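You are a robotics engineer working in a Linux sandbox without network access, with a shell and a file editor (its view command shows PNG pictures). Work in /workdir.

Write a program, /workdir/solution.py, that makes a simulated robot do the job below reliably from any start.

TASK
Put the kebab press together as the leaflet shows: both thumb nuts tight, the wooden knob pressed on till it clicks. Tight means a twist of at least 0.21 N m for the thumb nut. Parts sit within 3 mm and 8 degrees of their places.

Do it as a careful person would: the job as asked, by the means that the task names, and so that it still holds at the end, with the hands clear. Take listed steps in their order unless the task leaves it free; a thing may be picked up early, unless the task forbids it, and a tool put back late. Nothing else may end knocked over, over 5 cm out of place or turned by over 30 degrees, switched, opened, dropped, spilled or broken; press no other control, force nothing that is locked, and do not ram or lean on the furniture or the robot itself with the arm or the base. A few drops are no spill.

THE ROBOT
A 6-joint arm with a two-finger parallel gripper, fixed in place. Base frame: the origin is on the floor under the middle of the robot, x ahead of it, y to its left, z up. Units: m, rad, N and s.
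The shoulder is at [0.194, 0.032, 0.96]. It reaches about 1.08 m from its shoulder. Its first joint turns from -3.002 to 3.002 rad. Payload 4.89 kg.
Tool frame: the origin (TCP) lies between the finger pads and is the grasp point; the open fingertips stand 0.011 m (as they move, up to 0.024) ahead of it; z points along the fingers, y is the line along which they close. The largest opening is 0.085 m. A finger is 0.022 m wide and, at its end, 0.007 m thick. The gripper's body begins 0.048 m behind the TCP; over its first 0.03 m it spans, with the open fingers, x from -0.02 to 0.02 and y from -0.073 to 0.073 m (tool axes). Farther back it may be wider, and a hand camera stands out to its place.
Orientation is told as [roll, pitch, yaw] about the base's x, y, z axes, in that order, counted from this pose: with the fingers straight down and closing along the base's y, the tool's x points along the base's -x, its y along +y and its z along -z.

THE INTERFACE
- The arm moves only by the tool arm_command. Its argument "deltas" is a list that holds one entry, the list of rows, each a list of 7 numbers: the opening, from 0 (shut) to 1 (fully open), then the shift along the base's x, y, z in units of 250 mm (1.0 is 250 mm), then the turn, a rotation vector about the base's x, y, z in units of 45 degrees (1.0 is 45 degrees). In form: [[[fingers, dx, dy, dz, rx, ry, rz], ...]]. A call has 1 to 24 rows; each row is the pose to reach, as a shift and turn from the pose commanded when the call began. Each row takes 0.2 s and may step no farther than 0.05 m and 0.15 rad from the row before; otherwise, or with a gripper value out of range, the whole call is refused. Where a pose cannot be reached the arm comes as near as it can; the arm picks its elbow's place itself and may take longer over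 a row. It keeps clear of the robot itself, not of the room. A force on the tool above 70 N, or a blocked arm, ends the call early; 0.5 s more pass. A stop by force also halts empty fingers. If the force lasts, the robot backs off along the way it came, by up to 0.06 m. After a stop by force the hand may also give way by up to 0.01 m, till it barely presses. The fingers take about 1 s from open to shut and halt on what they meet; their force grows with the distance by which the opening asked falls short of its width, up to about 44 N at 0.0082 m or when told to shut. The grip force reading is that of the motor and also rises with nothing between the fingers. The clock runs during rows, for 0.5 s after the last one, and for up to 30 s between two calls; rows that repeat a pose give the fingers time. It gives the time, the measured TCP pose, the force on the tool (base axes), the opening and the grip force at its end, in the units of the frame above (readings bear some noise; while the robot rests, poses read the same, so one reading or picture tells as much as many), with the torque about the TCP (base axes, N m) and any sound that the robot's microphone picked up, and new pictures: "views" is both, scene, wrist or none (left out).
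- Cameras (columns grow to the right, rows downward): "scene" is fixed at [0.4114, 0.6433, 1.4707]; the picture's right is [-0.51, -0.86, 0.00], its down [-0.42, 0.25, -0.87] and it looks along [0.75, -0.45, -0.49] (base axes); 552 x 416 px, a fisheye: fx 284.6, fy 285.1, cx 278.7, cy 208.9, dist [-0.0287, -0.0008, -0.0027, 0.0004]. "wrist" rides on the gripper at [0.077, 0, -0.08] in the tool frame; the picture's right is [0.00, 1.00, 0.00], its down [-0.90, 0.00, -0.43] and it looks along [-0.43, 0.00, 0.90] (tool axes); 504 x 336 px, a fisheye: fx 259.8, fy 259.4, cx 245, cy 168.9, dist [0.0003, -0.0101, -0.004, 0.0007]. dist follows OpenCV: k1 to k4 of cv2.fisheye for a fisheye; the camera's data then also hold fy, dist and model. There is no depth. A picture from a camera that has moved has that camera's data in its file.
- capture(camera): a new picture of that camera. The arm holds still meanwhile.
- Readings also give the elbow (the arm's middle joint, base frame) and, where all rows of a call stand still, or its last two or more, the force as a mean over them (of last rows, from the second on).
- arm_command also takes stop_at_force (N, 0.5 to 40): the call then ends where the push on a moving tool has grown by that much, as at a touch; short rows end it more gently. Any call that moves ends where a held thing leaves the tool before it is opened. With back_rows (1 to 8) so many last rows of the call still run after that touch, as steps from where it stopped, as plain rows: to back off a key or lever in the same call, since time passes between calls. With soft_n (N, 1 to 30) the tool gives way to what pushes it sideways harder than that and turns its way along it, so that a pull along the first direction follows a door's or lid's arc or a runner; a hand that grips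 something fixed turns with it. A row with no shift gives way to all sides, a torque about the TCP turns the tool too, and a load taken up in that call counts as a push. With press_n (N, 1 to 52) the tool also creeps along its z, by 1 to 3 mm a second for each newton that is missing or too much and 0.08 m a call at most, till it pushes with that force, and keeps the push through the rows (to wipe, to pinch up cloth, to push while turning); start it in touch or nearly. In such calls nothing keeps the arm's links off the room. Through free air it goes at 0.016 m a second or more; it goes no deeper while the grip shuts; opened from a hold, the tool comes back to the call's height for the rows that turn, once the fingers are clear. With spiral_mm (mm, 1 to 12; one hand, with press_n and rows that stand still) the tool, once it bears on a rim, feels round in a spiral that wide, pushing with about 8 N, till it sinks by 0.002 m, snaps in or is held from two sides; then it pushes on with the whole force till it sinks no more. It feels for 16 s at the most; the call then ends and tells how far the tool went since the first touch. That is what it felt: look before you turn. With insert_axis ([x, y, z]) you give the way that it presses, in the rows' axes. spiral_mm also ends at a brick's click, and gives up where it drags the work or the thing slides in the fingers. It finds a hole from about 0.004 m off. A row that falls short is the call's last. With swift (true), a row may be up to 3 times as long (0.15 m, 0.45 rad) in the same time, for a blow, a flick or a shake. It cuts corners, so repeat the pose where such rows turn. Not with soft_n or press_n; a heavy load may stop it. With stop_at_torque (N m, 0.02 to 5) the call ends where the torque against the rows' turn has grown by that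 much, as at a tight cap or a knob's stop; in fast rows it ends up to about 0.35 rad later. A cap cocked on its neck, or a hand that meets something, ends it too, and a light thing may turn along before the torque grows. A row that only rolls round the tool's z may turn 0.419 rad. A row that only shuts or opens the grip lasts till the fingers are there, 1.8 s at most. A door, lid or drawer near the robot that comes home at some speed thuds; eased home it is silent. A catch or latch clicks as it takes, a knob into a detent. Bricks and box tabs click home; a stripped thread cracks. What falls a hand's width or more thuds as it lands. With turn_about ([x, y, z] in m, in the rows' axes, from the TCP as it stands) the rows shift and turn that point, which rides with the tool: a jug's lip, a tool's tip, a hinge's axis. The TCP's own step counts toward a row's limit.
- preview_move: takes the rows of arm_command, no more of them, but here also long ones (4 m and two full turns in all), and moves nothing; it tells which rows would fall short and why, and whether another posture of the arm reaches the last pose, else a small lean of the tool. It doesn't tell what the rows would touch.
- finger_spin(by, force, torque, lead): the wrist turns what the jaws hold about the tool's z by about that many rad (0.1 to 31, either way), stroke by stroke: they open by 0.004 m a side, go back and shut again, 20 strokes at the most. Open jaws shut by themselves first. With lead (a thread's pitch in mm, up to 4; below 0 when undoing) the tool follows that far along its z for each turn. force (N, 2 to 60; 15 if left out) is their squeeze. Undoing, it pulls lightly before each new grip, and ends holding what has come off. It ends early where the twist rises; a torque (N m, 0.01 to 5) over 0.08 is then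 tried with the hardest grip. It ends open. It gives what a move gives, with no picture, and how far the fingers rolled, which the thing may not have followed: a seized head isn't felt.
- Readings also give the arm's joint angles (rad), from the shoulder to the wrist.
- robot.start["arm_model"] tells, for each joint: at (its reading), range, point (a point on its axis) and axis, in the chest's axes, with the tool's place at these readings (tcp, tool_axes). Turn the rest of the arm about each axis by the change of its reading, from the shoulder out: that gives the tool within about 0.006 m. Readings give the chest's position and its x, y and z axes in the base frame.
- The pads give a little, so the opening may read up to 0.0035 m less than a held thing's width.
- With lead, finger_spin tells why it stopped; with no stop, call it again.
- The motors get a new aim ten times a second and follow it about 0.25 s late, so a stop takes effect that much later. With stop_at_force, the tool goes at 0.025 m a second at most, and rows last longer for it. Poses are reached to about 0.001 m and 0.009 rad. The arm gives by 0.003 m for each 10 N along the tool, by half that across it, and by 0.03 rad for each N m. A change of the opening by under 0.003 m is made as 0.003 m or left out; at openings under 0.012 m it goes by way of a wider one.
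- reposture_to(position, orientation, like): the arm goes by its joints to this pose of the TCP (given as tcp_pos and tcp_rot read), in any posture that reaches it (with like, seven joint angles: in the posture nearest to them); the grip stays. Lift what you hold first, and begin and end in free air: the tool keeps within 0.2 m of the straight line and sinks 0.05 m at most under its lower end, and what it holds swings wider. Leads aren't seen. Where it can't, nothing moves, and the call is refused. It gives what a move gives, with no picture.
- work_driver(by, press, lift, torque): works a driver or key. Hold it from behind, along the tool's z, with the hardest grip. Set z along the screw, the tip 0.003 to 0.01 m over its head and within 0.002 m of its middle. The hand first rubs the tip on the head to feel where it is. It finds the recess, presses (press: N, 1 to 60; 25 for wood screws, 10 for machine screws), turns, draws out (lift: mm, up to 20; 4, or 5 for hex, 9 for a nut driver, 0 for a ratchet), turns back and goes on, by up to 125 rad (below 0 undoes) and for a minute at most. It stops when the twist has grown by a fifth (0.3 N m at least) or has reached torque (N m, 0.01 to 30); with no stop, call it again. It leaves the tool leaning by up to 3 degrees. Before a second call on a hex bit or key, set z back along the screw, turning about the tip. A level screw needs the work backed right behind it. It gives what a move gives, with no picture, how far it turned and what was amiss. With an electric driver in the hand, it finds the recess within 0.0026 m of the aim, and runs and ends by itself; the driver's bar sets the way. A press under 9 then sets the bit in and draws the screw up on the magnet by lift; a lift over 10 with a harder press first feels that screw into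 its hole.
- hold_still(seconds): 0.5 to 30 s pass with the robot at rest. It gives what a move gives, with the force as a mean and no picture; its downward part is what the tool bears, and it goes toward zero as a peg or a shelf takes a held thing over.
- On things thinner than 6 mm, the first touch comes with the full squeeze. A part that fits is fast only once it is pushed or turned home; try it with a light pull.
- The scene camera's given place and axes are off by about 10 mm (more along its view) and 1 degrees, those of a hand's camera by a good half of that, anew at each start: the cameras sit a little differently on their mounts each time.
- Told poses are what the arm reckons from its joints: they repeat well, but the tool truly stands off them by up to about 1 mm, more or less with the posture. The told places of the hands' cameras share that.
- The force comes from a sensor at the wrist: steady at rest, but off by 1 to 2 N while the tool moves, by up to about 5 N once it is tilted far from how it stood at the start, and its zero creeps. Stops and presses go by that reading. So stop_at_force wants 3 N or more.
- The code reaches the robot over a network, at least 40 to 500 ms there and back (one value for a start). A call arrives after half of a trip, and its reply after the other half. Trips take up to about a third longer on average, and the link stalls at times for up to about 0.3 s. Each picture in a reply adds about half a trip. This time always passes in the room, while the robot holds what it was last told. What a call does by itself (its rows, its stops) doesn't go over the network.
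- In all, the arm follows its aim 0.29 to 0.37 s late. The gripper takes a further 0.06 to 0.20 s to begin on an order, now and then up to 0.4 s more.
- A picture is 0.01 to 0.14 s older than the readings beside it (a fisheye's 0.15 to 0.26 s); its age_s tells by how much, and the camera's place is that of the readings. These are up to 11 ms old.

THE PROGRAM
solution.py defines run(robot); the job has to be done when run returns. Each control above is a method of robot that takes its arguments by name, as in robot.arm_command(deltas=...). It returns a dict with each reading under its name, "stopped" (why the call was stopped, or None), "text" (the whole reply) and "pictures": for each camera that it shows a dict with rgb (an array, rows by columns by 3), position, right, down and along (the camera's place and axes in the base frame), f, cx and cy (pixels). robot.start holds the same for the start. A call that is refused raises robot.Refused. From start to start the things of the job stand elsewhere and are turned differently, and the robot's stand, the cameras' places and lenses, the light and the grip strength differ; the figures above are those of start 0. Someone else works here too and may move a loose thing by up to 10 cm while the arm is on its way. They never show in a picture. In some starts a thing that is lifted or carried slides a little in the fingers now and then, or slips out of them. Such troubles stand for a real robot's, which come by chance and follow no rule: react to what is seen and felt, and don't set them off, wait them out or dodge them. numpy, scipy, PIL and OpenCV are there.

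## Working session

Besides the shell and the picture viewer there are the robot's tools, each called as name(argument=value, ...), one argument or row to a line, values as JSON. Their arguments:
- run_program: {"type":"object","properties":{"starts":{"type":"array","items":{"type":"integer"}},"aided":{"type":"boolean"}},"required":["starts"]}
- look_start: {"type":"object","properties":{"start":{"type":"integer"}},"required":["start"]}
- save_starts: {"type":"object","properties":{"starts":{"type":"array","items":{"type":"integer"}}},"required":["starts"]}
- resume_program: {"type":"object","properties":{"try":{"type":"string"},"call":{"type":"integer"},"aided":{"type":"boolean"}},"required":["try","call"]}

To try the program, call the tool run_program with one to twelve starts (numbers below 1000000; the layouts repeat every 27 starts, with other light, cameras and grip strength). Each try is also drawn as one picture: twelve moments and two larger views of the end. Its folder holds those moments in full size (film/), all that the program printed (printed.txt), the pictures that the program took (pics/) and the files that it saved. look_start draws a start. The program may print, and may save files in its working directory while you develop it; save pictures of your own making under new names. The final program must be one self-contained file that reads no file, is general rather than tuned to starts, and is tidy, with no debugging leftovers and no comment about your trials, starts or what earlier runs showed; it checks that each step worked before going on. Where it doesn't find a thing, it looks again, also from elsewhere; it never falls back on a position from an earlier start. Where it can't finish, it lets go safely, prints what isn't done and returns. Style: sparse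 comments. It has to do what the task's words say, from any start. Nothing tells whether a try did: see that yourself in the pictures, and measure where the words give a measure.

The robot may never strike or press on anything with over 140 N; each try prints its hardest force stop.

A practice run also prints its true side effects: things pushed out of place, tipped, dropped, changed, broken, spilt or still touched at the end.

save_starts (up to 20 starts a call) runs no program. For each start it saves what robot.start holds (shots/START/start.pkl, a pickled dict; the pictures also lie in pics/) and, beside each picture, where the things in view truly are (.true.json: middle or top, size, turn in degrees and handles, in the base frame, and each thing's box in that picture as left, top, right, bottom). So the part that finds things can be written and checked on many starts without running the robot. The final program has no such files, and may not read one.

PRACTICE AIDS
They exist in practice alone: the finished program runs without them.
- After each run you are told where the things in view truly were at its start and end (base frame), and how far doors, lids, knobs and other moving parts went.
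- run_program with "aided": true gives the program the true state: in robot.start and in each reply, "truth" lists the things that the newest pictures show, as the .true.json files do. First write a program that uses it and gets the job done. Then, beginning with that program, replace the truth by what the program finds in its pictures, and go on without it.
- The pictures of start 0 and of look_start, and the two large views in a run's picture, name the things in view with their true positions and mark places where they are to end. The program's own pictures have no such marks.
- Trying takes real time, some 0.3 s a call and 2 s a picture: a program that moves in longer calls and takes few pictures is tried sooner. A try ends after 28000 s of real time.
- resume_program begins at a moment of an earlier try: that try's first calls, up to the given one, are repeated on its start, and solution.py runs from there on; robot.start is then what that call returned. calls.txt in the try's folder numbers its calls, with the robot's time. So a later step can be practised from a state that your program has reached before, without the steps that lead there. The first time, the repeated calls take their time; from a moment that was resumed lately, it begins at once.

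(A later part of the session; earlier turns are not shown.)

```bash
cd /workdir && ls && ls src dev && wc -l src/*.py solution.py && cat dev/build.py
```

```text
dev
pics
runs
shots
solution.py
src
start0
tmp
dev:
base.py
build.py
cal0.json
cal0.py
calls.py
e.py
ed.py
fake.py
hand.py
held.py
k.py
log.sh
m2.py
meas.py
pics.py
probe.py
replay.py
runs.py
show.py
side.py
t1.py
t10.py
t11.py
t12.py
t13.py
t14.py
t15.py
t16.py
t17.py
t18.py
t19.py
t2.py
t20.py
t21.py
t22.py
t23.py
t24.py
t25.py
t26.py
t27.py
t28.py
t29.py
t3.py
t30.py
t4.py
t5.py
t6.py
t7.py
t8.py
t9.py
truth.py
u.py

src:
a_head.py
b_kin.py
c_shapes.py
d_view.py
e_find.py
f_arm.py
g_grip.py
h_job.py
i_job.py
z_dbg.py
    74 src/a_head.py
    83 src/b_kin.py
   173 src/c_shapes.py
   251 src/d_view.py
   161 src/e_find.py
   159 src/f_arm.py
    62 src/g_grip.py
   195 src/h_job.py
   467 src/i_job.py
    87 src/z_dbg.py
  1712 solution.py
  3424 total
import glob,sys,re
def source(debug=True,files=None):
    out=''
    for f in sorted(files or glob.glob('/workdir/src/*.py')):
        if not debug and f.endswith('_dbg.py'): continue
        t=open(f).read()
        if not debug: t=''.join(l for l in t.splitlines(True) if '#dbg' not in l)
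        out+=t
    return out
if __name__=='__main__':
    final='final' in sys.argv
    extra=''.join(open(a).read() for a in sys.argv[1:] if a.endswith('.py'))
    open('/workdir/solution.py','w').write(source(not final)+extra)
    open('/workdir/dev/k.py','w').write(source(True))
    print('built','final' if final else 'debug',len(source(not final).splitlines()),'lines')
```

```bash
cd /workdir && cat src/i_job.py
```

```text
# ---------------------------------------------------------------- the job

class Step:
    """Where a part goes, how high it is let go, and the things that it is threaded onto or into (mm above the board)."""

    def __init__(self, kind, side, seat, free, *guides):
        self.kind, self.x, self.seat, self.free = kind, side * POST, seat / 1000, free / 1000
        self.guides = [(guide, z / 1000) for guide, z in guides]
        self.hover = self.guides[0][1] + 0.012
        self.rises = np.linspace(0, self.hover - self.free, 4)


STEPS = [
    Step(DISH, 0, 18, 20, (STAND, 27)),
    Step(SPACER, -1, 18, 83, (STAND, 194), (STAND, 163)),
    Step(SPACER, 1, 18, 83, (STAND, 194), (STAND, 163)),
    Step(YOKE, 0, 76, 121, (STAND, 194), (STAND, 163)),
    Step(NOZZLE, 0, 60, 60, (YOKE, 88), (YOKE, 78)),
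    Step(BARREL, 0, 88, 88, (NOZZLE, 100)),
    Step(PISTON, 0, 100, 100, (BARREL, 163)),
    Step(BAR, 0, 163, 163, (PISTON, 225), (STAND, 194)),
    Step(NUT, -1, 177, 191, (STAND, 194)),
    Step(NUT, 1, 177, 191, (STAND, 194)),
    Step(COLLAR, 0, 177, 177, (PISTON, 225)),
    Step(KNOB, 0, 213, 214, (PISTON, 225)),
]


class Job(Bench):
    reviewed = False

    def station(self, step, height, guide=STAND):
        """The part's pose at a height above its seat's axis, as the guide marks that."""
        thing = next(thing for thing in self.press if thing.kind is guide)
        on_axis = carry(thing.pose, np.array([[step.x, 0, min(BOARD_TOP + height - thing.place[2], guide.height)]]))[0]
        return pose(self.press[0].pose[:3, :3], np.r_[on_axis[:2], BOARD_TOP + height])

    def stand_moved(self, view):
        """Whether the picture shows too little red where the stand's foot should be."""
        stand = self.press[0]
        points = carry(stand.pose, np.array([(x, y, 0.018) for x, y in product(
            np.linspace(-0.09, 0.09, 19), np.linspace(-0.054, 0.054, 11))]))
        points = points[view.shows(points)]
        points = points[view.clear(points + 0.001 * Z, self.scenery)]
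        note(self, "red", len(points), len(points) and view.tint("red", points).mean().round(2))  #dbg
        return len(points) > 15 and view.tint("red", points).mean() < 0.5

    def pick(self, part, grip, grasp):
        kind, planned = part.kind, part.pose
        self.opening = kind.size + PLAY
        self.go(grasp @ shift(-BACK * Z))
        if self.confirm(part, [self.snap()], 0.015) < 0.16 or norm(part.place - planned[:3, 3]) > 0.005:
            raise Trouble(f"the {kind.name} is no longer there")
        grasp = part.pose @ undo(planned) @ grasp
        self.follow([line(self.tool, grasp @ shift(-0.7 * BACK * Z))])
        if not self.creep(grasp, 8):
            raise Trouble(f"the fingers met something on their way to the {kind.name}")
        error = (undo(self.tool) @ grasp)[:3, 3]
        self.fingers(0)
        note(self, "gripped", self.width, error * 1000, self.force)  #dbg
        if abs(self.width - kind.size) > 0.003:
            raise Trouble(f"the fingers missed the {kind.name}")
        self.things.remove(part)
        self.held, self.grip, self.clicked = part, shift(error * [1, 0, 1]) @ undo(grip), False
        self.taken_from = part.pose
        self.mark_grip(self.snap())
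        self.lift()

    def lift(self):
        """Raises the held part straight up till it is free of all things."""
        path = shift(np.arange(0.025, 0.22, 0.005)[:, None] * Z) @ self.tool
        free = distance(self.things, carry(path @ self.grip, self.held.kind.body), 0.01).min(1) > 0.004
        if not self.creep(raised(self.tool, path[free.argmax(), 2, 3]), 15, 0.005):
            self.check_hold()
            raise Trouble(f"the {self.held.kind.name} is stuck")
        self.check_hold()

    @property
    def holding(self):
        return abs(self.width - self.held.kind.size) < 0.004

    def check_hold(self):
        if not self.holding:
            raise Trouble(f"the {self.held.kind.name} slipped")

    def mark_grip(self, view):
        """Remembers where the held part's edges show."""
        part = self.held
        fit([view], [[part]], self.scenery, [0.0006] * 3 + [0.008] * 3, (4, 3, 2, 1.5))
        note(self, "bias", round(evidence([view], part, self.scenery), 2), offset(pose(self.tool[:3, :3], part.middle), self.tool @ self.grip, part.pose), describe(self, part))  #dbg
        points, uv, normals = view.edges(part, self.scenery)
        slopes = dot(view.slopes(points), normals[:, None])
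        points += slopes * (view.gaps(uv, normals, 2.5, part.kind.colour)[0] / dot(slopes, slopes))[:, None]
        sharp = np.flatnonzero(view.support(view.pixels(points), normals) > 0.25)[::1 + len(points) // 500]
        part.pose = self.tool @ self.grip
        self.marks = carry(undo(part.pose), points[sharp]), normals[sharp]

    def measure_grip(self, view):
        """Finds those edges again, and tells whether the part has slid or swung in the fingers."""
        self.check_hold()
        (points, normals), pads = self.marks, shift((fingertip(self.width) - 0.008) * Z)
        bins = direction(normals, 4)
        weights = 1 / (np.bincount(bins)[bins] + 5)

        def scores(moves):
            support = view.support(view.pixels(carry(self.tool @ nudge(pads, moves) @ self.grip, points)), normals)
            return support @ weights * (1 - 12 * norm(moves[:, :3], axis=1) - abs(moves[:, 4]))

        best = np.zeros(6)
        for size, ranges in ((1, ((-10, 11), (-5, 20), (-12, 13))), (0.25, [(-4, 5)] * 3)):
            ticks = np.array([(x, 0, z, 0, pitch, 0) for x, z, pitch in product(*(range(*ends) for ends in ranges))])
            moves = best + size * ticks * np.repeat([0.0008, 0.025], 3)
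            best = moves[scores(moves).argmax()]
        still, moved = scores(np.array([0 * best, best]))
        if slid := moved > 1.12 * still:
            self.grip = nudge(pads, best) @ self.grip
            self.held.pose = self.tool @ self.grip
        note(self, "held", "SLID" * bool(slid), round(still / weights.sum(), 2), round(moved / weights.sum(), 2), best * 1000, describe(self, self.held))  #dbg
        return slid

    def facing(self, goal, rises):
        """The best of the ways round in which the held part can be brought to the goal."""
        kind = self.held.kind
        (cost,), (best,) = self.best(kind, goal @ alike(kind), undo(self.grip)[None], rises, margin=-0.0015)
        if np.isinf(cost):
            raise Trouble(f"the {kind.name} cannot be put there as it is held")
        return undo(goal) @ best

    def let_go(self, at):
        part, self.held = self.held, None
        self.fingers(part.kind.size + PLAY)
        part.pose = at
        self.things.append(part)
        self.back_off()

    def free_places(self, kind, near):
        """Places on the board, within easy reach and clear of all things, best first."""
        grid = carry(self.board.pose, np.array([(x, y, BOARD.height) for x, y in product(
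            np.arange(-0.36, 0.37, 0.02), np.arange(-0.1, 0.13, 0.02))]))
        room = distance(self.scenery, grid + 0.01 * Z, 0.15) - kind.half.max()
        cost = 0.08 * norm(grid - near, axis=1) - np.minimum(room, 0.07) + np.maximum(norm((grid - BASE)[:, :2], axis=1) - 0.8, 0)
        places = []
        for i in np.argsort(cost):
            if room[i] > 0.015 and all(norm(grid[i] - place) > 0.07 for place in places):
                places.append(grid[i])
        return places[:4]

    def perches(self, part):
        """Poses in which to set a part down, upright if possible, else so that it comes to lie on its side."""
        kind = part.kind
        yaws = heading(self.board.pose[:3, 0]) + np.arange(8) * np.pi / 4
        places = self.free_places(kind, part.middle)
        upright = [resting(kind, place, 0, yaw) for place in places for yaw in yaws[:1 if kind.round else 4]]
        tilts = (1.3, 1.57) if len(kind.rests) > 1 else ()
        return upright + [resting(kind, place, tilt, yaw) for tilt, place, yaw in product(tilts, places, yaws)]

    def set_down(self, perch):
        part = self.held
        facing = self.facing(perch, (0, 0.02))
        for _ in range(2):
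            self.go(shift(0.02 * Z) @ perch @ facing @ undo(self.grip))
            if not self.measure_grip(self.snap()):
                break
        self.creep(shift(-0.004 * Z) @ perch @ facing @ undo(self.grip), 4, 0.002)
        self.check_hold()
        part.sure = perch[2, 2] > 0.999
        self.let_go(perch)

    def move_over(self, part):
        """Puts a part nearer, or more upright, for a better grip."""
        perches = self.perches(part)
        for cant, perch in product((0, 0.08, 0.16), perches):
            if plan := self.plan(part, perch, (0, 0.02), cant=cant):
                note(self, "move over", perch[:3, 3], perch[2, 2], self.cost)  #dbg
                self.pick(part, *plan)
                return self.set_down(perch)
        part.sure = False
        raise Trouble(f"there is no way to grip the {part.kind.name}")

    def thread(self, step, facing):
        """Lowers the held part onto or into its guides, and tells whether it got all the way."""
        def aim(height, guide):
            return self.station(step, height, guide) @ facing @ undo(self.grip)

        def height():
            self.check_hold()
            return (self.held.pose @ undo(facing))[2, 3] - BOARD_TOP

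        for guide, entry in step.guides:
            if height() > entry and self.creep(aim(entry + 0.003, guide)):
                self.creep(aim(entry - 0.004, guide), step=0.002)
            note(self, "entry", round(entry * 1000), "at", round(height() * 1000, 1), "off", (self.held.pose @ undo(facing) - self.station(step, height(), guide))[:2, 3] * 1000, brief(self))  #dbg
            if height() > entry - 0.0013:
                self.send([self.tool] * 2, press_n=6, spiral_mm=3, insert_axis=[0, 0, -1])
                note(self, "SPIRAL", round(height() * 1000, 1), (self.held.pose @ undo(facing) - self.station(step, height(), guide))[:2, 3] * 1000, brief(self))  #dbg
            if height() > entry - 0.0013:
                return False
        falls = step.free > step.seat + 0.02
        for _ in range(3):
            if height() > step.free + 0.008:
                self.creep(aim(step.free + 0.005, STAND), 12, 0.005)
                note(self, "slid to", round(height() * 1000, 1), brief(self))  #dbg
        if height() < step.free + 0.008:
            self.creep(aim(step.free - 0.003 * (not falls), STAND), step=0.002)
        note(self, "down at", round(height() * 1000, 1), brief(self))  #dbg
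        return height() < step.free + (0.02 if falls else 0.0045)

    def insert(self, step):
        misses = 0
        for _ in range(6):
            facing = self.facing(self.station(step, step.free), step.rises)
            hover = self.station(step, step.hover, step.guides[0][0]) @ facing
            drop(self, hover @ undo(self.grip))  #dbg
            self.go(hover @ undo(self.grip))
            view = self.snap()
            if self.measure_grip(view):
                continue
            if self.stand_moved(view) and not self.reviewed:
                raise Trouble("the stand has moved")
            if self.thread(step, facing):
                return self.held.pose @ undo(facing)
            self.creep(shift((hover[2, 3] - self.held.place[2]) * Z) @ self.tool, 15, 0.005)
            if (misses := misses + 1) == 2:
                break
        raise Trouble(f"the {step.kind.name} does not go in")

    def is_on(self, part, step):
        """Whether the part sits on its guide already."""
        seat = self.station(step, step.seat)
        offsets = carry(undo(seat) @ part.pose @ alike(part.kind), part.kind.body) - part.kind.body
        highest = step.free - step.seat - 0.002 if part.kind is NUT else 0.003
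        return np.any((norm(offsets[..., :2], axis=-1).max(1) < 0.005) & (offsets[..., 2].max(1) < highest))

    def inspect(self, part, step):
        """Checks that the part has come to rest on its seat; in doubt, from several sides."""
        seat, expected = self.station(step, step.seat), part.pose
        seated = self.confirm(part, [self.snap()], 0.006, edge_evidence) > 0.3 and norm(part.place - seat[:3, 3]) < 0.0024
        if not seated:
            note(self, "DOUBT", (undo(seat) @ part.pose)[:2, 3] * 1000)  #dbg
            part.pose = expected
            views = self.circle(part.middle, 0.15, 0.17, (-1.3, 0, 1.3))
            self.confirm(part, views, 0.006)
            free = Thing(part.kind, part.pose)
            others = [thing for thing in self.scenery if thing is not part]
            fit(views, [[free]], others, [0.002] * 3 + [0.03] * 3)
            note(self, "free", round(edge_evidence(views, free, others), 2), (free.middle - seat[:3, 3] - part.kind.height / 2 * Z) * 1000, describe(self, free))  #dbg
            seated = (edge_evidence(views, free, others) > 0.24 and free.pose[2, 2] > 0.996
                      and norm(free.middle - seat[:3, 3] - part.kind.height / 2 * Z) < 0.003)
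        if not seated:
            part.sure = False
            raise Trouble(f"the {part.kind.name} is not on its seat")
        note(self, "seated", (undo(seat) @ part.pose)[:2, 3] * 1000, (undo(seat) @ expected)[:2, 3] * 1000)  #dbg
        part.pose = pose(part.pose[:3, :3], (part.place + expected[:3, 3]) / 2)

    def screw(self, nut, step):
        """Runs the nut down its stud and tightens it."""
        if self.held:
            self.held = None
            self.things.append(nut)
        else:
            grasp = self.plan(nut, nut.pose, (0,), upright=True)
            if grasp is None:
                raise Trouble("there is no way to grip the thumb nut")
            self.opening = NUT.size + PLAY
            self.go(grasp[1] @ shift(-BACK * Z))
            self.creep(grasp[1], 8)
        heights = np.arange(step.seat - 0.003, step.hover, 0.0005)
        for _ in range(10):
            stopped = self.call("finger_spin", by=10, force=20, torque=0.27, lead=2)["stopped"]
            self.opening = self.width
            note(self, "spin", self.tool[2, 3], self.reply.get("fingers rolled"), brief(self))  #dbg
            nut.pose = self.station(step, step.seat)
            scores = search([self.snap()], [nut], self.scenery, shift((heights - step.seat)[:, None] * Z))
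            height = heights[scores.argmax()]
            nut.pose = self.station(step, height)
            note(self, "nut at", round(height * 1000, 1), round(scores.max(), 2), describe(self, nut))  #dbg
            if stopped or scores.max() < 0.15:
                break
            upright = turn(Z, heading(self.tool[:3, 0]) + np.pi) @ DOWN
            centred = shift(nut.place + (0.006 + fingertip(NUT.size)) * Z) @ upright
            self.follow([line(self.tool, shift(0.005 * Z) @ centred), line(shift(0.005 * Z) @ centred, centred)])
        self.back_off()
        if "torque" not in (stopped or "") or height > step.seat + 0.0025:
            raise Trouble("the thumb nut does not come tight")

    def press_knob(self, step):
        """Presses the knob with the shut fingertips till it clicks."""
        top = self.station(step, step.free + KNOB.height, PISTON)
        tips = np.array([DOWN @ turn(Y, pitch) @ shift(-fingertip(0) * Z) for pitch in np.radians([0, 8, -8, 16, -16])])
        poses = (shift(0.008 * Z) @ top @ alike(KNOB) @ tips[:, None]).reshape(-1, 4, 4)
        start = poses[self.rate(poses, 0, (0,)).argmin()]
        self.opening = 0
        self.go(start)
        self.creep(shift(-0.012 * Z) @ start, step=0.002)
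        note(self, "knob touch", brief(self))  #dbg
        for _ in range(20):
            if self.clicked or self.force[2] > 55:
                break
            self.send([shift(-0.0015 * Z) @ self.tool] * 2)
        note(self, "knob", brief(self))  #dbg
        self.send(line(self.tool, shift(0.02 * Z) @ self.tool))
        self.back_off()
        if not self.clicked:
            raise Trouble("the knob does not click")

    def berth(self):
        """Where to move the stand if the arm cannot stand upright over both posts or get past them to a part."""
        stand, reaches = self.press[0], []
        for part in self.loose:
            poses = (part.pose @ alike(part.kind) @ holds(part.kind)[0][:, None]).reshape(-1, 4, 4)
            costs = self.rate(poses, part.kind.size, (0,), [part, stand])
            if np.isfinite(costs).any():
                reaches.append(arm_balls(inverse(poses[np.isfinite(costs)])[0], hand_balls(part.kind.size + PLAY)))
        reaches.sort(key=lambda reach: len(reach[0]))

        def serves(at, slack):
            trial = Thing(STAND, at)
            return norm((carry(at, POSTS) - BASE)[:, :2], axis=1).max() < 0.867 - slack and all(
                (distance([trial], centres, radii + 0.05) - radii).min(1).max() > slack for centres, radii in reaches)

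        if serves(stand.pose, 0.002):
            return None
        ticks = np.arange(-0.15, 0.151, 0.01)
        moves = np.array([(x, y, 0, 0, 0, yaw) for x, y, yaw in product(ticks, ticks, np.arange(-0.45, 0.46, 0.09))])
        poses = nudge(shift(stand.place), moves) @ stand.pose
        ways = norm(carry(poses, POSTS) - carry(stand.pose, POSTS), axis=-1)
        around = [thing for thing in self.scenery if thing not in self.press]
        for at in poses[np.argsort(ways.sum(1) + ways.max(1))]:
            on_board = np.all(abs(carry(undo(self.board.pose) @ at, POSTS)[:, :2]) < BOARD.half[:2] - 0.03)
            if on_board and serves(at, 0.012) and distance(around, carry(line(stand.pose, at, 0.02), STAND.body), 0.02).min() > 0.008:
                return at

    def make_room(self):
        """Pulls the stand into its berth, a post at a time."""
        stand = self.press[0]
        for pulls in range(12):
            if (goal := self.berth()) is None:
                break
            ways = carry(goal, POSTS) - carry(stand.pose, POSTS)
            way, post = ways[norm(ways, axis=1).argmax()], POSTS[norm(ways, axis=1).argmax()]
            way = way * min(1, 0.05 / norm(way))
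            grips, costs = holds(POLE)
            poses = stand.pose @ shift(post) @ alike(POLE) @ grips[:, None]
            costs = costs[:, None] + self.rate(poses, POLE.size, ()) + self.rate(shift(way) @ poses, POLE.size, (), self.press)
            note(self, "drag", ways, costs.min())  #dbg
            if np.isinf(costs.min()):
                break
            grasp = poses.reshape(-1, 4, 4)[costs.argmin()]
            self.opening = POLE.size + PLAY
            self.go(grasp @ shift(-BACK * Z))
            if not self.creep(grasp, 8):
                raise Trouble("the fingers met something on their way to the post")
            self.fingers(0)
            self.creep(shift(way) @ self.tool, 35)
            note(self, "dragged", brief(self))  #dbg
            self.fingers(POLE.size + PLAY)
            pivot = carry(stand.pose, -post[None])[0]
            before, after = (carry(stand.pose, post[None])[0] - pivot + k * (self.tool - grasp)[:3, 3] * [1, 1, 0] for k in (0, 1))
            motion = nudge(shift(pivot), [*(after - norm(before) * unit(after)), 0, 0, np.cross(unit(before), unit(after))[2]])
            for thing in self.press:
                thing.pose = motion @ thing.pose
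            self.back_off()
            self.follow_stand(self.circle(stand.middle, 0.15, 0.2, (-1.3, 0, 1.3)))
        if pulls:
            self.review()

    def review(self):
        """Looks everything over again, and first of all the guide on which the next part is to go."""
        views, step = self.overview(), STEPS[len(self.press) - 1]
        part = Thing(step.kind, self.station(step, step.seat))
        self.things = [thing for thing in self.things if thing in self.press or thing.kind is not step.kind
                       or norm((thing.middle - part.place)[:2]) > 0.02]
        others, lifts = self.loose, shift(np.arange(0, step.guides[0][1] - step.seat, 0.001)[:, None] * Z)
        part.pose = lifts[search(views, [part], self.scenery, lifts).argmax()] @ part.pose
        if self.confirm(part, views, test=edge_evidence) > 0.24:
            self.things.append(part)
        self.recheck(others, views)

    def choose(self, step):
        """The nearest loose part for this step, once it is known well enough to be gripped."""
        for _ in range(5):
            if self.missing(step.kind):
                self.seek(step.kind)
            parts = [thing for thing in self.loose if thing.kind is step.kind]
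            part = min(parts, key=lambda thing: norm(thing.place - self.station(step, step.free)[:3, 3]))
            if part.sure:
                return part
            self.study(part)
        raise Trouble(f"the {step.kind.name} cannot be made out")

    def put(self, step):
        kind = step.kind
        self.make_room()
        for _ in range(4):
            part = self.choose(step)
            if self.is_on(part, step):
                part.pose = self.station(step, step.seat if kind is not NUT else part.place[2] - BOARD_TOP)
                break
            if plan := self.plan(part, self.station(step, step.free), step.rises, upright=kind is NUT):
                note(self, "==", kind.name, self.cost)  #dbg
                self.pick(part, *plan)
                reached = self.insert(step)
                if kind is not NUT:
                    self.let_go(pose(self.press[0].pose[:3, :3], np.r_[reached[:2, 3], BOARD_TOP + step.seat]))
                break
            self.move_over(part)
        else:
            raise Trouble(f"there is no good grip on the {kind.name}")
        if kind is NUT:
            self.screw(part, step)
        self.inspect(part, step)
        if kind is KNOB:
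            self.press_knob(step)
        self.press.append(part)

    def empty_hand(self):
        """Sets down what the hand still holds, opens it and draws it back."""
        part = self.held
        if part and self.holding:
            try:
                self.lift()
                for perch in [*self.perches(part), self.taken_from]:
                    if np.isfinite(self.best(part.kind, perch @ alike(part.kind), undo(self.grip)[None], (0, 0.02), margin=-0.0015)[0]):
                        return self.set_down(perch)
            except Trouble as trouble:
                note(self, "TROUBLE in empty_hand", trouble)  #dbg
                print(f"Mishap while setting the {part.kind.name} down: {trouble}.")
        if self.held:
            self.held, self.last_held = None, self.held.middle
        if self.opening < self.width - 0.002 or self.width < 0.002:
            self.fingers(self.width + PLAY)
        self.back_off()

    def persist(self, action, *arguments):
        """Tries an action till it works, and looks things over after each mishap."""
        for attempt in range(7):
            try:
                self.reviewed = attempt > 0
                if attempt:
                    self.empty_hand()
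                if attempt and self.press:
                    self.review()
                return action(*arguments)
            except Trouble as trouble:
                note(self, "TROUBLE", trouble)  #dbg
                print(f"Mishap: {trouble}.")
        raise Trouble("it failed too often")


def run(robot):
    robot = Recorder(robot)  #dbg
    job = Job(robot)
    try:
        job.persist(job.survey)
        for step in STEPS:
            job.persist(job.put, step)
    except Trouble:
        print("Not done:", ", ".join(step.kind.name for step in STEPS[max(len(job.press) - 1, 0):]))
    finally:
        try:
            job.empty_hand()
            job.go(raised(job.tool, 1.1))
        except Trouble as trouble:
            print(f"The hand is not drawn back: {trouble}.")
        robot.save()  #dbg
```

```bash
cd /workdir && cat src/a_head.py src/f_arm.py src/g_grip.py src/h_job.py
```

```text
"""Assembles the kebab press: dish, spacers, yoke, nozzle, barrel, piston, crossbar, nuts, collar, knob.

Parts are found and measured by fitting their edges in the wrist camera's pictures. Every grasp and
path is checked against a model of the whole arm, and every step is checked before the next begins.
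"""
from contextlib import contextmanager
from functools import cached_property
from itertools import product

import cv2
import numpy as np
from scipy import ndimage
from scipy.spatial.transform import Rotation

X, Y, Z = np.eye(3)
norm = np.linalg.norm


class Trouble(Exception):
    """A step did not go as planned."""


# ---------------------------------------------------------------- poses

def dot(a, b):
    return np.sum(a * b, -1)


def unit(v):
    return v / np.maximum(norm(v, axis=-1, keepdims=True), 1e-12)


def pose(R=np.eye(3), p=np.zeros(3)):
    R, p = np.asarray(R), np.asarray(p)
    T = np.zeros(np.broadcast_shapes(R.shape[:-2], p.shape[:-1]) + (4, 4))
    T[..., :3, :3], T[..., :3, 3], T[..., 3, 3] = R, p, 1
    return T


def shift(p):
    return pose(p=p)


def turn(axis, angle=1.0):
    vector = np.asarray(angle)[..., None] * axis
    return pose(Rotation.from_rotvec(vector.reshape(-1, 3)).as_matrix().reshape(vector.shape + (3,)))


def undo(T):
    return np.linalg.inv(T)


def carry(T, points):
    """Points (rows) of a frame T, or of many frames, in the outer frame."""
    return points @ np.swapaxes(T[..., :3, :3], -1, -2) + T[..., None, :3, 3]


def rotation_between(A, B):
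    return Rotation.from_matrix(B[:3, :3] @ A[:3, :3].T).as_rotvec()


def heading(v):
    return np.arctan2(v[1], v[0])


def line(A, B, step=0.01, swing=0.1):
    """Poses on the straight way from A (left out) to B."""
    d, w = B[:3, 3] - A[:3, 3], rotation_between(A, B)
    count = max(1, int(np.ceil(max(norm(d) / step, norm(w) / swing))))
    k = np.arange(1, count + 1) / count
    return pose(turn(w, k)[:, :3, :3] @ A[:3, :3], A[:3, 3] + k[:, None] * d)


DOWN = turn(Y, np.pi)


# ---------------------------------------------------------------- moving

def joint_line(A, B):
    """Poses on the way from A (left out) to B along which the joints turn evenly."""
    (a, b), _ = inverse(np.array([A, B]))
    count = int(abs(b - a) @ [140, 140, 90, 50, 50, 22]) + 1
    path = forward(np.linspace(a, b, count + 1)[1:])
    path[-1] = B
    return path


def raised(T, height):
    """The pose lifted to a height, and drawn in as far as the reach demands."""
    inward = unit((BASE - T[:3, 3]) * [1, 1, 0])
    poses = shift(np.arange(0, 0.3, 0.01)[:, None] * inward + max(height - T[2, 3], 0) * Z) @ T
    q, ok = inverse(poses)
    return poses[np.argmax(ok & (q[:, 2] > min(0.3, inverse(T)[0][2] - 0.01)))]


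class Arm:
    """The robot's controls, and moves that keep clear of the known things."""

    def __init__(self, robot):
        self.robot = robot
        self.things, self.held, self.grip, self.clicked = [], None, None, False
        self.read(robot.start)
        self.opening = min(self.width, 0.085)
        self.mount = Mount(undo(self.tool) @ told_pose(robot.start["pictures"]["wrist"]))
        self.random = np.random.default_rng(0)

    def read(self, reply):
        self.tool = pose(Rotation.from_euler("xyz", reply["tcp_rot"]).as_matrix(), reply["tcp_pos"]) @ DOWN
        self.width, self.force, self.moment = reply["width"], np.array(reply["force"]), np.array(reply["moment"])
        self.reply = reply
        self.clicked |= "snap" in reply.get("text", "").partition("heard")[2]
        if self.held:
            self.held.pose = self.tool @ self.grip
        return reply

    def call(self, control, **arguments):
        try:
            return self.read(getattr(self.robot, control)(**arguments))
        except self.robot.Refused as refusal:
            raise Trouble(f"a move was refused ({refusal})") from refusal

    def send(self, poses, **options):
        rows = [[self.opening / 0.085, *(T[:3, 3] - self.tool[:3, 3]) / 0.25, *rotation_between(self.tool, T) / (np.pi / 4)]
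                for T in poses]
        return self.call("arm_command", deltas=[np.round(rows, 6).tolist()], **options)

    def snap(self):
        self.send([self.tool] * 2, views="wrist")
        return View(self.reply["pictures"]["wrist"], self.width, self.mount)

    def fingers(self, opening):
        self.opening = float(np.clip(opening, 0, 0.085))
        self.send([self.tool] * 4)

    def gaps(self, poses, width=None, load=None, skip=()):
        """Gaps between the things and each bit of the arm and its load (points in the tool frame); -1 out of reach."""
        q, ok = inverse(np.asarray(poses))
        balls = hand_balls(max(self.width, self.opening) if width is None else width)
        if load is not None:
            balls = np.vstack([balls, np.c_[load, np.zeros(len(load))]])
        centres, radii = arm_balls(q[ok], balls)
        gaps = np.full((*ok.shape, len(radii)), -1.0)
        gaps[ok] = distance([thing for thing in self.things if thing not in skip], centres, radii + 0.05) - radii
        return gaps

    def clearance(self, poses):
        return self.gaps(poses, load=carry(self.grip, self.held.kind.body) if self.held else None).min(-1)

    def follow(self, legs):
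        """Goes along dense paths, the slower the nearer they come to things."""
        rows, last = [], self.tool
        for path in legs:
            gaps = ndimage.minimum_filter1d(self.clearance(path), 9)
            for i, gap in enumerate(gaps):
                ahead = path[min(i + 1, len(path) - 1)]
                move, swing = norm(ahead[:3, 3] - last[:3, 3]), norm(rotation_between(last, ahead))
                if i == len(path) - 1 or move > np.clip(0.8 * gap, 0.012, 0.04) or swing > np.clip(4 * gap, 0.07, 0.135):
                    rows.append(last := path[i])
            rows.append(last)
        for first in range(0, len(rows), 22):
            batch = rows[first:first + 22]
            if self.send(batch)["stopped"]:
                raise Trouble(f"the arm was {self.reply['stopped'].split(';')[0]}")
            if norm(self.tool[:3, 3] - batch[-1][:3, 3]) > 0.015 or norm(rotation_between(self.tool, batch[-1])) > 0.06:
                raise Trouble("the arm fell short")
        if norm(self.tool[:3, 3] - last[:3, 3]) > 0.003:
            self.send([last])

    def creep(self, goal, force=5, step=0.004, **options):
        """Goes straight toward the goal till it touches something; tells whether it got there."""
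        rows = line(self.tool, goal, step, 0.02)
        for first in range(0, len(rows), 24):
            if self.send(rows[first:first + 24], stop_at_force=force, **options)["stopped"]:
                return False
        return True

    def back_off(self):
        """Draws the hand back along its fingers, as far as that is free."""
        path = line(self.tool, self.tool @ shift(-BACK * Z), 0.005)
        free = np.r_[self.clearance(path) > min(self.clearance([self.tool])[0], 0) - 0.004, False]
        if free[0]:
            self.follow([path[:free.argmin()]])

    def route(self, goal):
        """Legs of a roomy way to the goal, else of the least narrow one; None if there is none."""
        start = self.tool
        ends = np.maximum(self.clearance([start, goal]), [-0.01, -1])
        best, least = None, 0.005

        def vias():
            for height in (0, 0.85, 0.9, 0.96, 1.02, 1.07, 1.12):
                yield raised(start, height), raised(goal, height)
            for _ in range(60):
                height = self.random.uniform(0.95, 1.12)
                yield [raised(shift(self.random.normal(0, 0.05, 3) * [1, 1, 0]) @ T, height) for T in (start, goal)]

        for up, over in vias() if ends[1] > -0.01 else ():
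            legs = [line(start, up, 0.005, 0.04), joint_line(up, over), line(over, goal, 0.005, 0.04)]
            path = np.concatenate(legs)
            steps = np.einsum("nij,nij->n", path[1:, :3, :3], path[:-1, :3, :3])
            if steps.min() < 2.99 or norm(np.diff(path[:, :3, 3], axis=0), axis=1).max() > 0.02:
                continue
            off = [norm(path[:, :3, 3] - T[:3, 3], axis=1) for T in (start, goal)]
            gaps = np.where(off[0] < 0.006, 1, self.clearance(path))
            wanted = np.repeat([0.01, 0.025, 0.01], [len(leg) for leg in legs])
            tight = gaps < np.minimum(np.minimum(ends[0] + 0.15 * off[0], ends[1] + 0.15 * off[1]) - 0.004, wanted)
            if (room := gaps[tight].min(initial=1)) > least:
                best, least = [leg for leg in legs[:2] if len(leg) > 1] + legs[2:], room
            if not tight.any():
                break
        return best

    def go(self, goal):
        legs = self.route(goal)
        if legs is None:
            raise Trouble("no free way")
        self.follow(legs)

    def look(self, target, offset, side):
        """A picture of the target from about this offset, with the camera on this side of the hand; None if there is no way."""
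        scatter = self.random.normal(size=(1200, 3)) * np.linspace(0, 0.12, 1200)[:, None]
        along = -unit(offset + scatter)
        right = unit(np.cross(self.random.normal(size=(1200, 3)), along))
        cameras = pose(np.stack([right, np.cross(along, right), along], -1), target + offset + scatter)
        poses = cameras @ turn(X, -0.12) @ undo(self.mount.true)
        cost = norm(scatter, axis=1) - 0.06 * poses[:, :3, 0] @ side
        cost[self.gaps(poses, 0.085).min(-1) < 0.025] = np.inf
        for i in np.argsort(cost)[:min(6, np.isfinite(cost).sum())]:
            if legs := self.route(poses[i]):
                self.follow(legs)
                if self.opening < 0.085:
                    self.fingers(0.085)
                return self.snap()


# ---------------------------------------------------------------- choosing grips

PLAY, BACK = 0.014, 0.05


def holds(kind):
    """Tool poses in the kind's frame at which it can be gripped, and a cost for each."""
    pitches = np.radians(np.arange(-165, 181, 15))
    poses = np.concatenate([at @ turn(Y, pitches) @ shift((bite - fingertip(kind.size)) * Z) for at, bite in kind.spots])
    costs = np.repeat(0.15 * np.arange(len(kind.spots)), len(pitches))
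    balls = hand_balls(kind.size + PLAY)
    gaps = distance([Thing(kind, np.eye(4))], carry(poses, balls[:, :3]), 0.06) - balls[:, 3]
    return poses[gaps.min(1) > 0.002], costs[gaps.min(1) > 0.002]


def alike(kind, cants=(0,)):
    """Motions after which the kind looks the same; canted ones are made good as the jaws shut."""
    middle = shift(kind.height / 2 * Z)
    spins = np.linspace(0, 2 * np.pi, 24 if kind.round else 2, endpoint=False)
    flips = (0, np.pi) if kind.flips else (0,)
    return np.array([middle @ turn(Z, spin) @ turn(X, flip + cant) @ undo(middle)
                     for spin, flip, cant in product(spins, flips, cants)])


class Hand(Arm):
    """Chooses how to hold things."""

    def rate(self, poses, size, rises, skip=(), margin=0.001):
        """Cost of shutting or opening the jaws at each pose, given that the shut hand also goes this much higher."""
        costs = np.full(poses.shape[:-2], np.inf)
        q, ok = inverse(poses)
        ok &= poses[..., 2, 2] < -0.4
        costs[ok] = np.arccos(np.minimum(-poses[ok][:, 2, 2], 1)) ** 2 + 2 * np.maximum(0.5 - q[ok][:, 2], 0) ** 2
        costs[ok] += 0.1 * np.maximum(abs(q[ok][:, 5]) - 2, 0) + 0.01 * abs(q[ok][:, 5] - inverse(self.tool)[0][5])
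        checks = [(0, back, size + PLAY) for back in (0, BACK / 3, BACK / 1.5, BACK)] + [(rise, 0, size) for rise in rises]
        for rise, back, width in checks:
            ok = np.isfinite(costs)
            gaps = self.gaps(shift(rise * Z) @ poses[ok] @ shift(-back * Z), width, skip=skip)
            crowding = 0.03 * np.sum(np.maximum(1 - gaps / 0.012, 0) ** 2, -1)
            costs[ok] += np.where(gaps.min(-1) > margin, crowding, np.inf)
        return costs

    def best(self, kind, poses, grips, rises, skip=(), margin=0.001):
        """For each grip, the cost of the best of the thing's poses, and that pose."""
        costs = self.rate(poses @ grips[:, None], kind.size, rises, skip, margin)
        return costs.min(1), poses[costs.argmin(1)]

    def plan(self, part, goal, rises, upright=False, cant=0):
        """The grip, and the tool's pose, with which to take the part for this goal; None if there is none."""
        kind = part.kind
        grips, costs = holds(kind)
        if upright:
            costs = np.where(grips[:, 2, 2] < -0.999, costs, np.inf)
        costs = costs + self.best(kind, goal @ alike(kind), grips, rises, [part])[0]
        grips, costs = grips[np.isfinite(costs)], costs[np.isfinite(costs)]
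        more, poses = self.best(kind, part.pose @ alike(kind, {-cant, cant}), grips, (0, 0.01), [part])
        if np.isfinite(more).any():
            i = np.argmin(costs + more)
            self.cost = np.round([costs[i], more[i], cant], 2)  #dbg
            return grips[i], poses[i] @ grips[i]


# ---------------------------------------------------------------- keeping track

class Bench(Hand):
    """Keeps track of where things are."""

    board, press, last_held = None, (), None

    @property
    def scenery(self):
        """All that may hide a part."""
        return [thing for thing in self.things if thing.kind not in (TABLE, BOARD, FENCE, AIRSPACE)] + [self.held] * bool(self.held)

    @property
    def loose(self):
        return [thing for thing in self.things if thing.kind in PARTS and thing not in self.press]

    def snap(self):
        view = super().snap()
        if self.board:
            view.balance(self.board, self.reference)
        return view

    @contextmanager
    def avoiding(self, thing):
        self.things.append(thing)
        try:
            yield
        finally:
            self.things.remove(thing)

    def looks(self, shots):
        views = [view for shot in shots if (view := self.look(*shot))]
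        if not views:
            raise Trouble("there is no place to look from")
        return views

    def tour(self):
        """Pictures of the whole board."""
        R, middle = self.board.pose[:3, :3], self.board.place
        with self.avoiding(Thing(AIRSPACE, self.board.pose)):
            return self.looks((middle + along * R[:, 0], R @ offset, R @ side) for along, offset, side in (
                (-0.22, (-0.1, -0.1, 0.33), -X), (-0.25, (0.06, 0.03, 0.33), X), (0, (0, 0.06, 0.35), Y),
                (0.25, (0.1, -0.1, 0.33), X), (0.22, (-0.06, 0.03, 0.33), -X), (0, (0, -0.17, 0.3), -Y)))

    def circle(self, target, out, up, angles):
        """Pictures of a place from several sides, counted from the robot's."""
        sides = turn(Z, np.array(angles))[:, :3, :3] @ unit((BASE - target) * [1, 1, 0])
        return self.looks((target, out * side + up * Z, side) for side in sides)

    def find_board(self):
        self.things = [Thing(TABLE, shift(0.885 * Z))]
        views = [View(self.robot.start["pictures"]["wrist"], self.robot.start["width"], self.mount)]
        sweep = [0, -1, 1, -2, 2]
        for attempt in range(12):
            at, size = blue_patch(views[-3:] if attempt < 2 else views[1:][-3:])
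            if attempt and np.all(abs(size - 2 * BOARD.half[:2]) < [0.05, 0.04]):
                break
            target = at[:3, 3] if at is not None and attempt % 4 < 3 else None
            if target is None:
                target = carry(turn(Z, sweep[0]), np.array([[0.7, 0, TABLE_TOP]]))[0]
                sweep.append(sweep.pop(0))
            views += self.circle(target, 0.1, 0.42, [0])
        else:
            raise Trouble("the board is not in sight")
        self.board = Thing(BOARD, at)
        views[-1].balance(self.board, np.log([100, 120, 140]))
        self.reference = views[-1].reference
        self.things = [Thing(TABLE, shift((TABLE_TOP - 0.1) * Z)), self.board, Thing(FENCE, at)]
        return views[-1]

    def confirm(self, thing, views, reach=0.003, test=evidence):
        """Refines where a thing stands, and gives the evidence for its being there."""
        slide(views, [thing], self.scenery, reach, 0.001)
        fit(views, [[thing]], self.scenery, [0.002, 0.002, 0, 0, 0, 0.02])
        score = test(views, thing, self.scenery)
        note(self, "confirm", round(score, 2), describe(self, thing))  #dbg
        return score

    def missing(self, kind):
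        return sum(thing.kind is kind for thing in self.things) < PARTS.count(kind)

    def add(self, found, least=0.3):
        """Takes the best of the found things as known, if enough speaks for it."""
        for score, thing in found[:1]:
            note(self, "locate", round(score, 2), describe(self, thing))  #dbg
            if score > least:
                thing.sure = score > 0.36 and thing.pose[2, 2] > 0.999 and thing.kind is not KNOB
                self.things.append(thing)
                return thing

    def spot(self, kind, views, least=0.3):
        return self.add(locate(kind, views, self.board, self.scenery), least)

    def close_up(self, thing):
        """What a close look shows where a thing seems to be, however it may lie there."""
        with self.avoiding(thing):
            views = self.circle(thing.middle, 0.11, 0.17 + thing.kind.height / 2, (-1.2, 0.2, 1.6))
        found = locate(thing.kind, views, self.board, self.scenery, thing.middle)
        return ranked(found + [(settle(views, thing, self.scenery, self.board), thing)])

    def study(self, part):
        self.things.remove(part)
        if found := self.add(self.close_up(part)):
            found.sure = True

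    def seek(self, kind):
        """Looks for a thing on and round the board, and takes a close look at whatever is like it."""
        spots = np.array([(x, abs(x) / 6, BOARD.height) for x in (0, 0.27, -0.27, 0.5, -0.5)])
        places = sorted(carry(self.board.pose, spots), key=lambda place: norm(place - self.last_held))
        seen, found = [], []
        for place in [np.r_[self.last_held[:2], BOARD_TOP], *places]:
            views = self.circle(place, 0.11, 0.3, (-1.5, 0, 1.5, 3))
            for score, thing in locate(kind, views, self.board, self.scenery)[:3]:
                if score > 0.15 and all(norm(thing.middle - other) > 0.04 for other in seen):
                    note(self, "seek", round(score, 2), describe(self, thing))  #dbg
                    seen.append(thing.middle)
                    found = ranked(found + self.close_up(thing))
                    if found[0][0] > 0.4:
                        break
            if thing := self.add(found, 0.3 if place is places[-1] else 0.34):
                thing.sure = True
                return thing
        raise Trouble(f"the {kind.name} is not in sight")

    def calibrate(self, views):
        flat = [[thing] for thing in self.loose if thing.pose[2, 2] > 0.999]
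        fit(views, flat + [self.press], self.scenery, [0.003, 0.003, 0, 0, 0, 0.02], (3, 2, 1.5, 1.5), mount=self.mount)
        note(self, "mount", mount_error(self))  #dbg

    def survey(self):
        """Calibrates the camera and finds everything."""
        self.board, self.press = None, ()
        views = [self.find_board()]
        self.last_held = self.board.place
        self.things.append(Thing(LEAFLET, self.board.pose @ shift([-0.05, 0.22, 0]) @ turn(X, -0.47)))
        views += self.tour()
        fit(views, [[self.board]], [], [0.02, 0.02, 0, 0, 0, 0.05], (30, 20, 14, 10, 7, 6, 3, 3, 2, 2, 2), mount=self.mount)
        if evidence(views, self.board, []) < 0.33:
            raise Trouble("the board cannot be made out")
        self.things[-1].pose = leaflet_pose(views, self.board)
        self.press = [self.spot(STAND, views) or self.seek(STAND)]
        for kind in PARTS:
            self.spot(kind, views)
            if kind is NOZZLE:
                self.calibrate(views)
        for kind, riders in ((HOLDER, [NOZZLE]), (REST, [YOKE, BAR])):
            if middles := [thing.middle[:2] for thing in self.loose if thing.kind in riders]:
                rack = Thing(kind, pose(self.board.pose[:3, :3], np.r_[np.mean(middles, 0), BOARD_TOP]))
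                slide(views, [rack], self.scenery, 0.06, 0.002)
                if self.confirm(rack, views) > 0.22:
                    self.things.append(rack)
        views += self.circle(self.press[0].middle, 0.15, 0.17, (-1.3, 0, 1.3))
        views += self.circle(self.press[0].middle, 0.04, 0.22, (2.5, -2.5))
        self.calibrate(views)
        note(self, "stand", describe(self, self.press[0]))  #dbg

    def follow_stand(self, views):
        """Finds the stand again, and with it all that is on it."""
        stand, known = self.press[0], self.press[0].pose
        mounts = [undo(known) @ thing.pose for thing in self.press]

        def move(at):
            for thing, mount in zip(self.press, mounts):
                thing.pose = at @ turn(Z, np.pi * (at[:3, 0] @ known[:3, 0] < 0)) @ mount

        found = []
        for at in [known] + [thing.pose for _, thing in locate(STAND, views, self.board, [])[:1]]:
            move(at)
            found.append((self.confirm(stand, views), stand.pose))
        score, at = ranked(found)[0]
        move(at if score > 0.22 else known)
        if score <= 0.22:
            raise Trouble("the stand is not in sight")

    def overview(self):
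        """New pictures of everything."""
        self.go(raised(self.tool, 1.02))
        views = self.tour()
        self.follow_stand(views)
        views += self.circle(self.press[0].middle, 0.15, 0.19, (-1.3, 0, 1.3))
        self.follow_stand(views)
        return views

    def recheck(self, parts, views):
        """Forgets those of the parts that are no longer in their places, and finds the missing ones anew."""
        for part in parts:
            if (score := self.confirm(part, views)) < 0.36:
                self.things.remove(part)
                if self.missing(part.kind) and not self.spot(part.kind, views, max(0.3, 1.2 * score)):
                    self.add([(score, part)], 0.2)
        for kind in PARTS:
            if self.missing(kind):
                self.spot(kind, views)
```

```bash
cd /workdir && cat src/z_dbg.py dev/log.sh
```

```text
class Recorder:
    def __init__(self, robot):
        self.inner, self.start, self.Refused, self.log = robot, robot.start, robot.Refused, []
        self.notes = []
        self.log.append(("start", {}, self.strip(robot.start)))

    def strip(self, reply):
        return {**reply, "pictures": {c: {k: v for k, v in p.items() if k != "rgb"} for c, p in (reply.get("pictures") or {}).items()}}

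    def __getattr__(self, name):
        def call(**kw):
            try:
                reply = getattr(self.inner, name)(**kw)
            except self.Refused as e:
                self.log.append((name, kw, str(e)))
                raise
            self.log.append((name, kw, self.strip(reply)))
            return reply
        return call

    def save(self):
        import json
        if type(self.inner).__name__ != "Replay":
            with open("log.json", "w") as f:
                json.dump(self.log, f, default=lambda o: o.tolist())
            with open("notes.txt", "w") as f:
                f.write("\n".join(self.notes) + "\n")


def note(arm, *words):
    import time
    np.set_printoptions(precision=4, suppress=True, linewidth=200)
    arm.robot.notes.append(" ".join(map(str, ["[%d %.0fs]" % (len(arm.robot.log) - 1, arm.reply.get("clock", 0)), *words])))
    if type(arm.robot.inner).__name__ == "Replay":
        print(arm.robot.notes[-1])


def brief(arm):
    r = arm.reply
    heard = [l for l in r["text"].split("\n") if "heard" in l]
    return "F%s M%s w%.4f %s %s" % (r["force"], r["moment"], r["width"], (r["stopped"] or "")[:170].replace("the force on the tool changed by as much as was asked; the commanded pose now lies on the row's line, as far along as the tool got", "touch"), " ".join(heard))


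def offset(frame, A, B):
    D = undo(frame) @ B @ undo(A) @ frame
    return np.round(np.r_[D[:3, 3], Rotation.from_matrix(D[:3, :3]).as_rotvec()] * 1000, 1)


def mount_error(arm):
    return offset(arm.mount.told, arm.mount.told, arm.mount.true)


def describe(arm, thing):
    text = "%s %s t%.0f" % (thing.kind.name, np.round(thing.middle, 4), np.degrees(np.arccos(np.clip(thing.pose[2, 2], -1, 1))))
    truth = arm.reply.get("truth") or []
    same = [t for t in (truth.get("things", []) if isinstance(truth, dict) else truth) if thing.kind.name in t["name"] and "holder" not in t["name"]]
    if same:
        t = min(same, key=lambda t: norm(thing.middle - t["centre"]))
        text += " err%s tt%s" % (np.round((thing.middle - t["centre"]) * 1000, 1), t["tilt"])
    return text


DROP = 0


def drop(job, goal):
    """Practice only: lets the held part fall somewhere on its way."""
    if not hasattr(job, "dice"):
        job.dice, job.tossed = np.random.default_rng(int(job.mount.told[:3, 3].sum() * 1e7) % 100000), set()
    if len(job.press) in job.tossed or not DROP:
        return
    job.tossed.add(len(job.press))
    if job.dice.random() > DROP or not (legs := job.route(goal)):
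        return
    path = np.concatenate(legs)
    length = np.cumsum(np.r_[0, norm(np.diff(path[:, :3, 3], axis=0), axis=1)])
    k = max(2, np.searchsorted(length, job.dice.uniform(0.05, 0.97) * length[-1]))
    j = max(1, np.searchsorted(length, length[k] - 0.04))
    job.follow([path[:j]])
    m = min(len(path) - 1, np.searchsorted(length, length[k] + 0.03))
    rows = [(0, path[(j + k) // 2]), (0, path[k]), (job.width + 0.007, path[(k + m) // 2]), (job.width + 0.007, path[m])]
    note(job, "DROP", job.held.kind.name, path[k][:3, 3])
    job.call("arm_command", deltas=[[[w / 0.085, *(T[:3, 3] - job.tool[:3, 3]) / 0.25, *rotation_between(job.tool, T) / (np.pi / 4)] for w, T in rows]])
    job.fingers(0)
    job.check_hold()
#!/bin/bash
# log.sh RUN [pattern]
sed 's/np.float64//g; s/\(\.[0-9][0-9][0-9][0-9]\)[0-9]*/\1/g; s/ cpu[0-9]*//' /workdir/runs/$1/notes.txt | grep -E "${2:-.}" | cut -c1-${3:-200}
```

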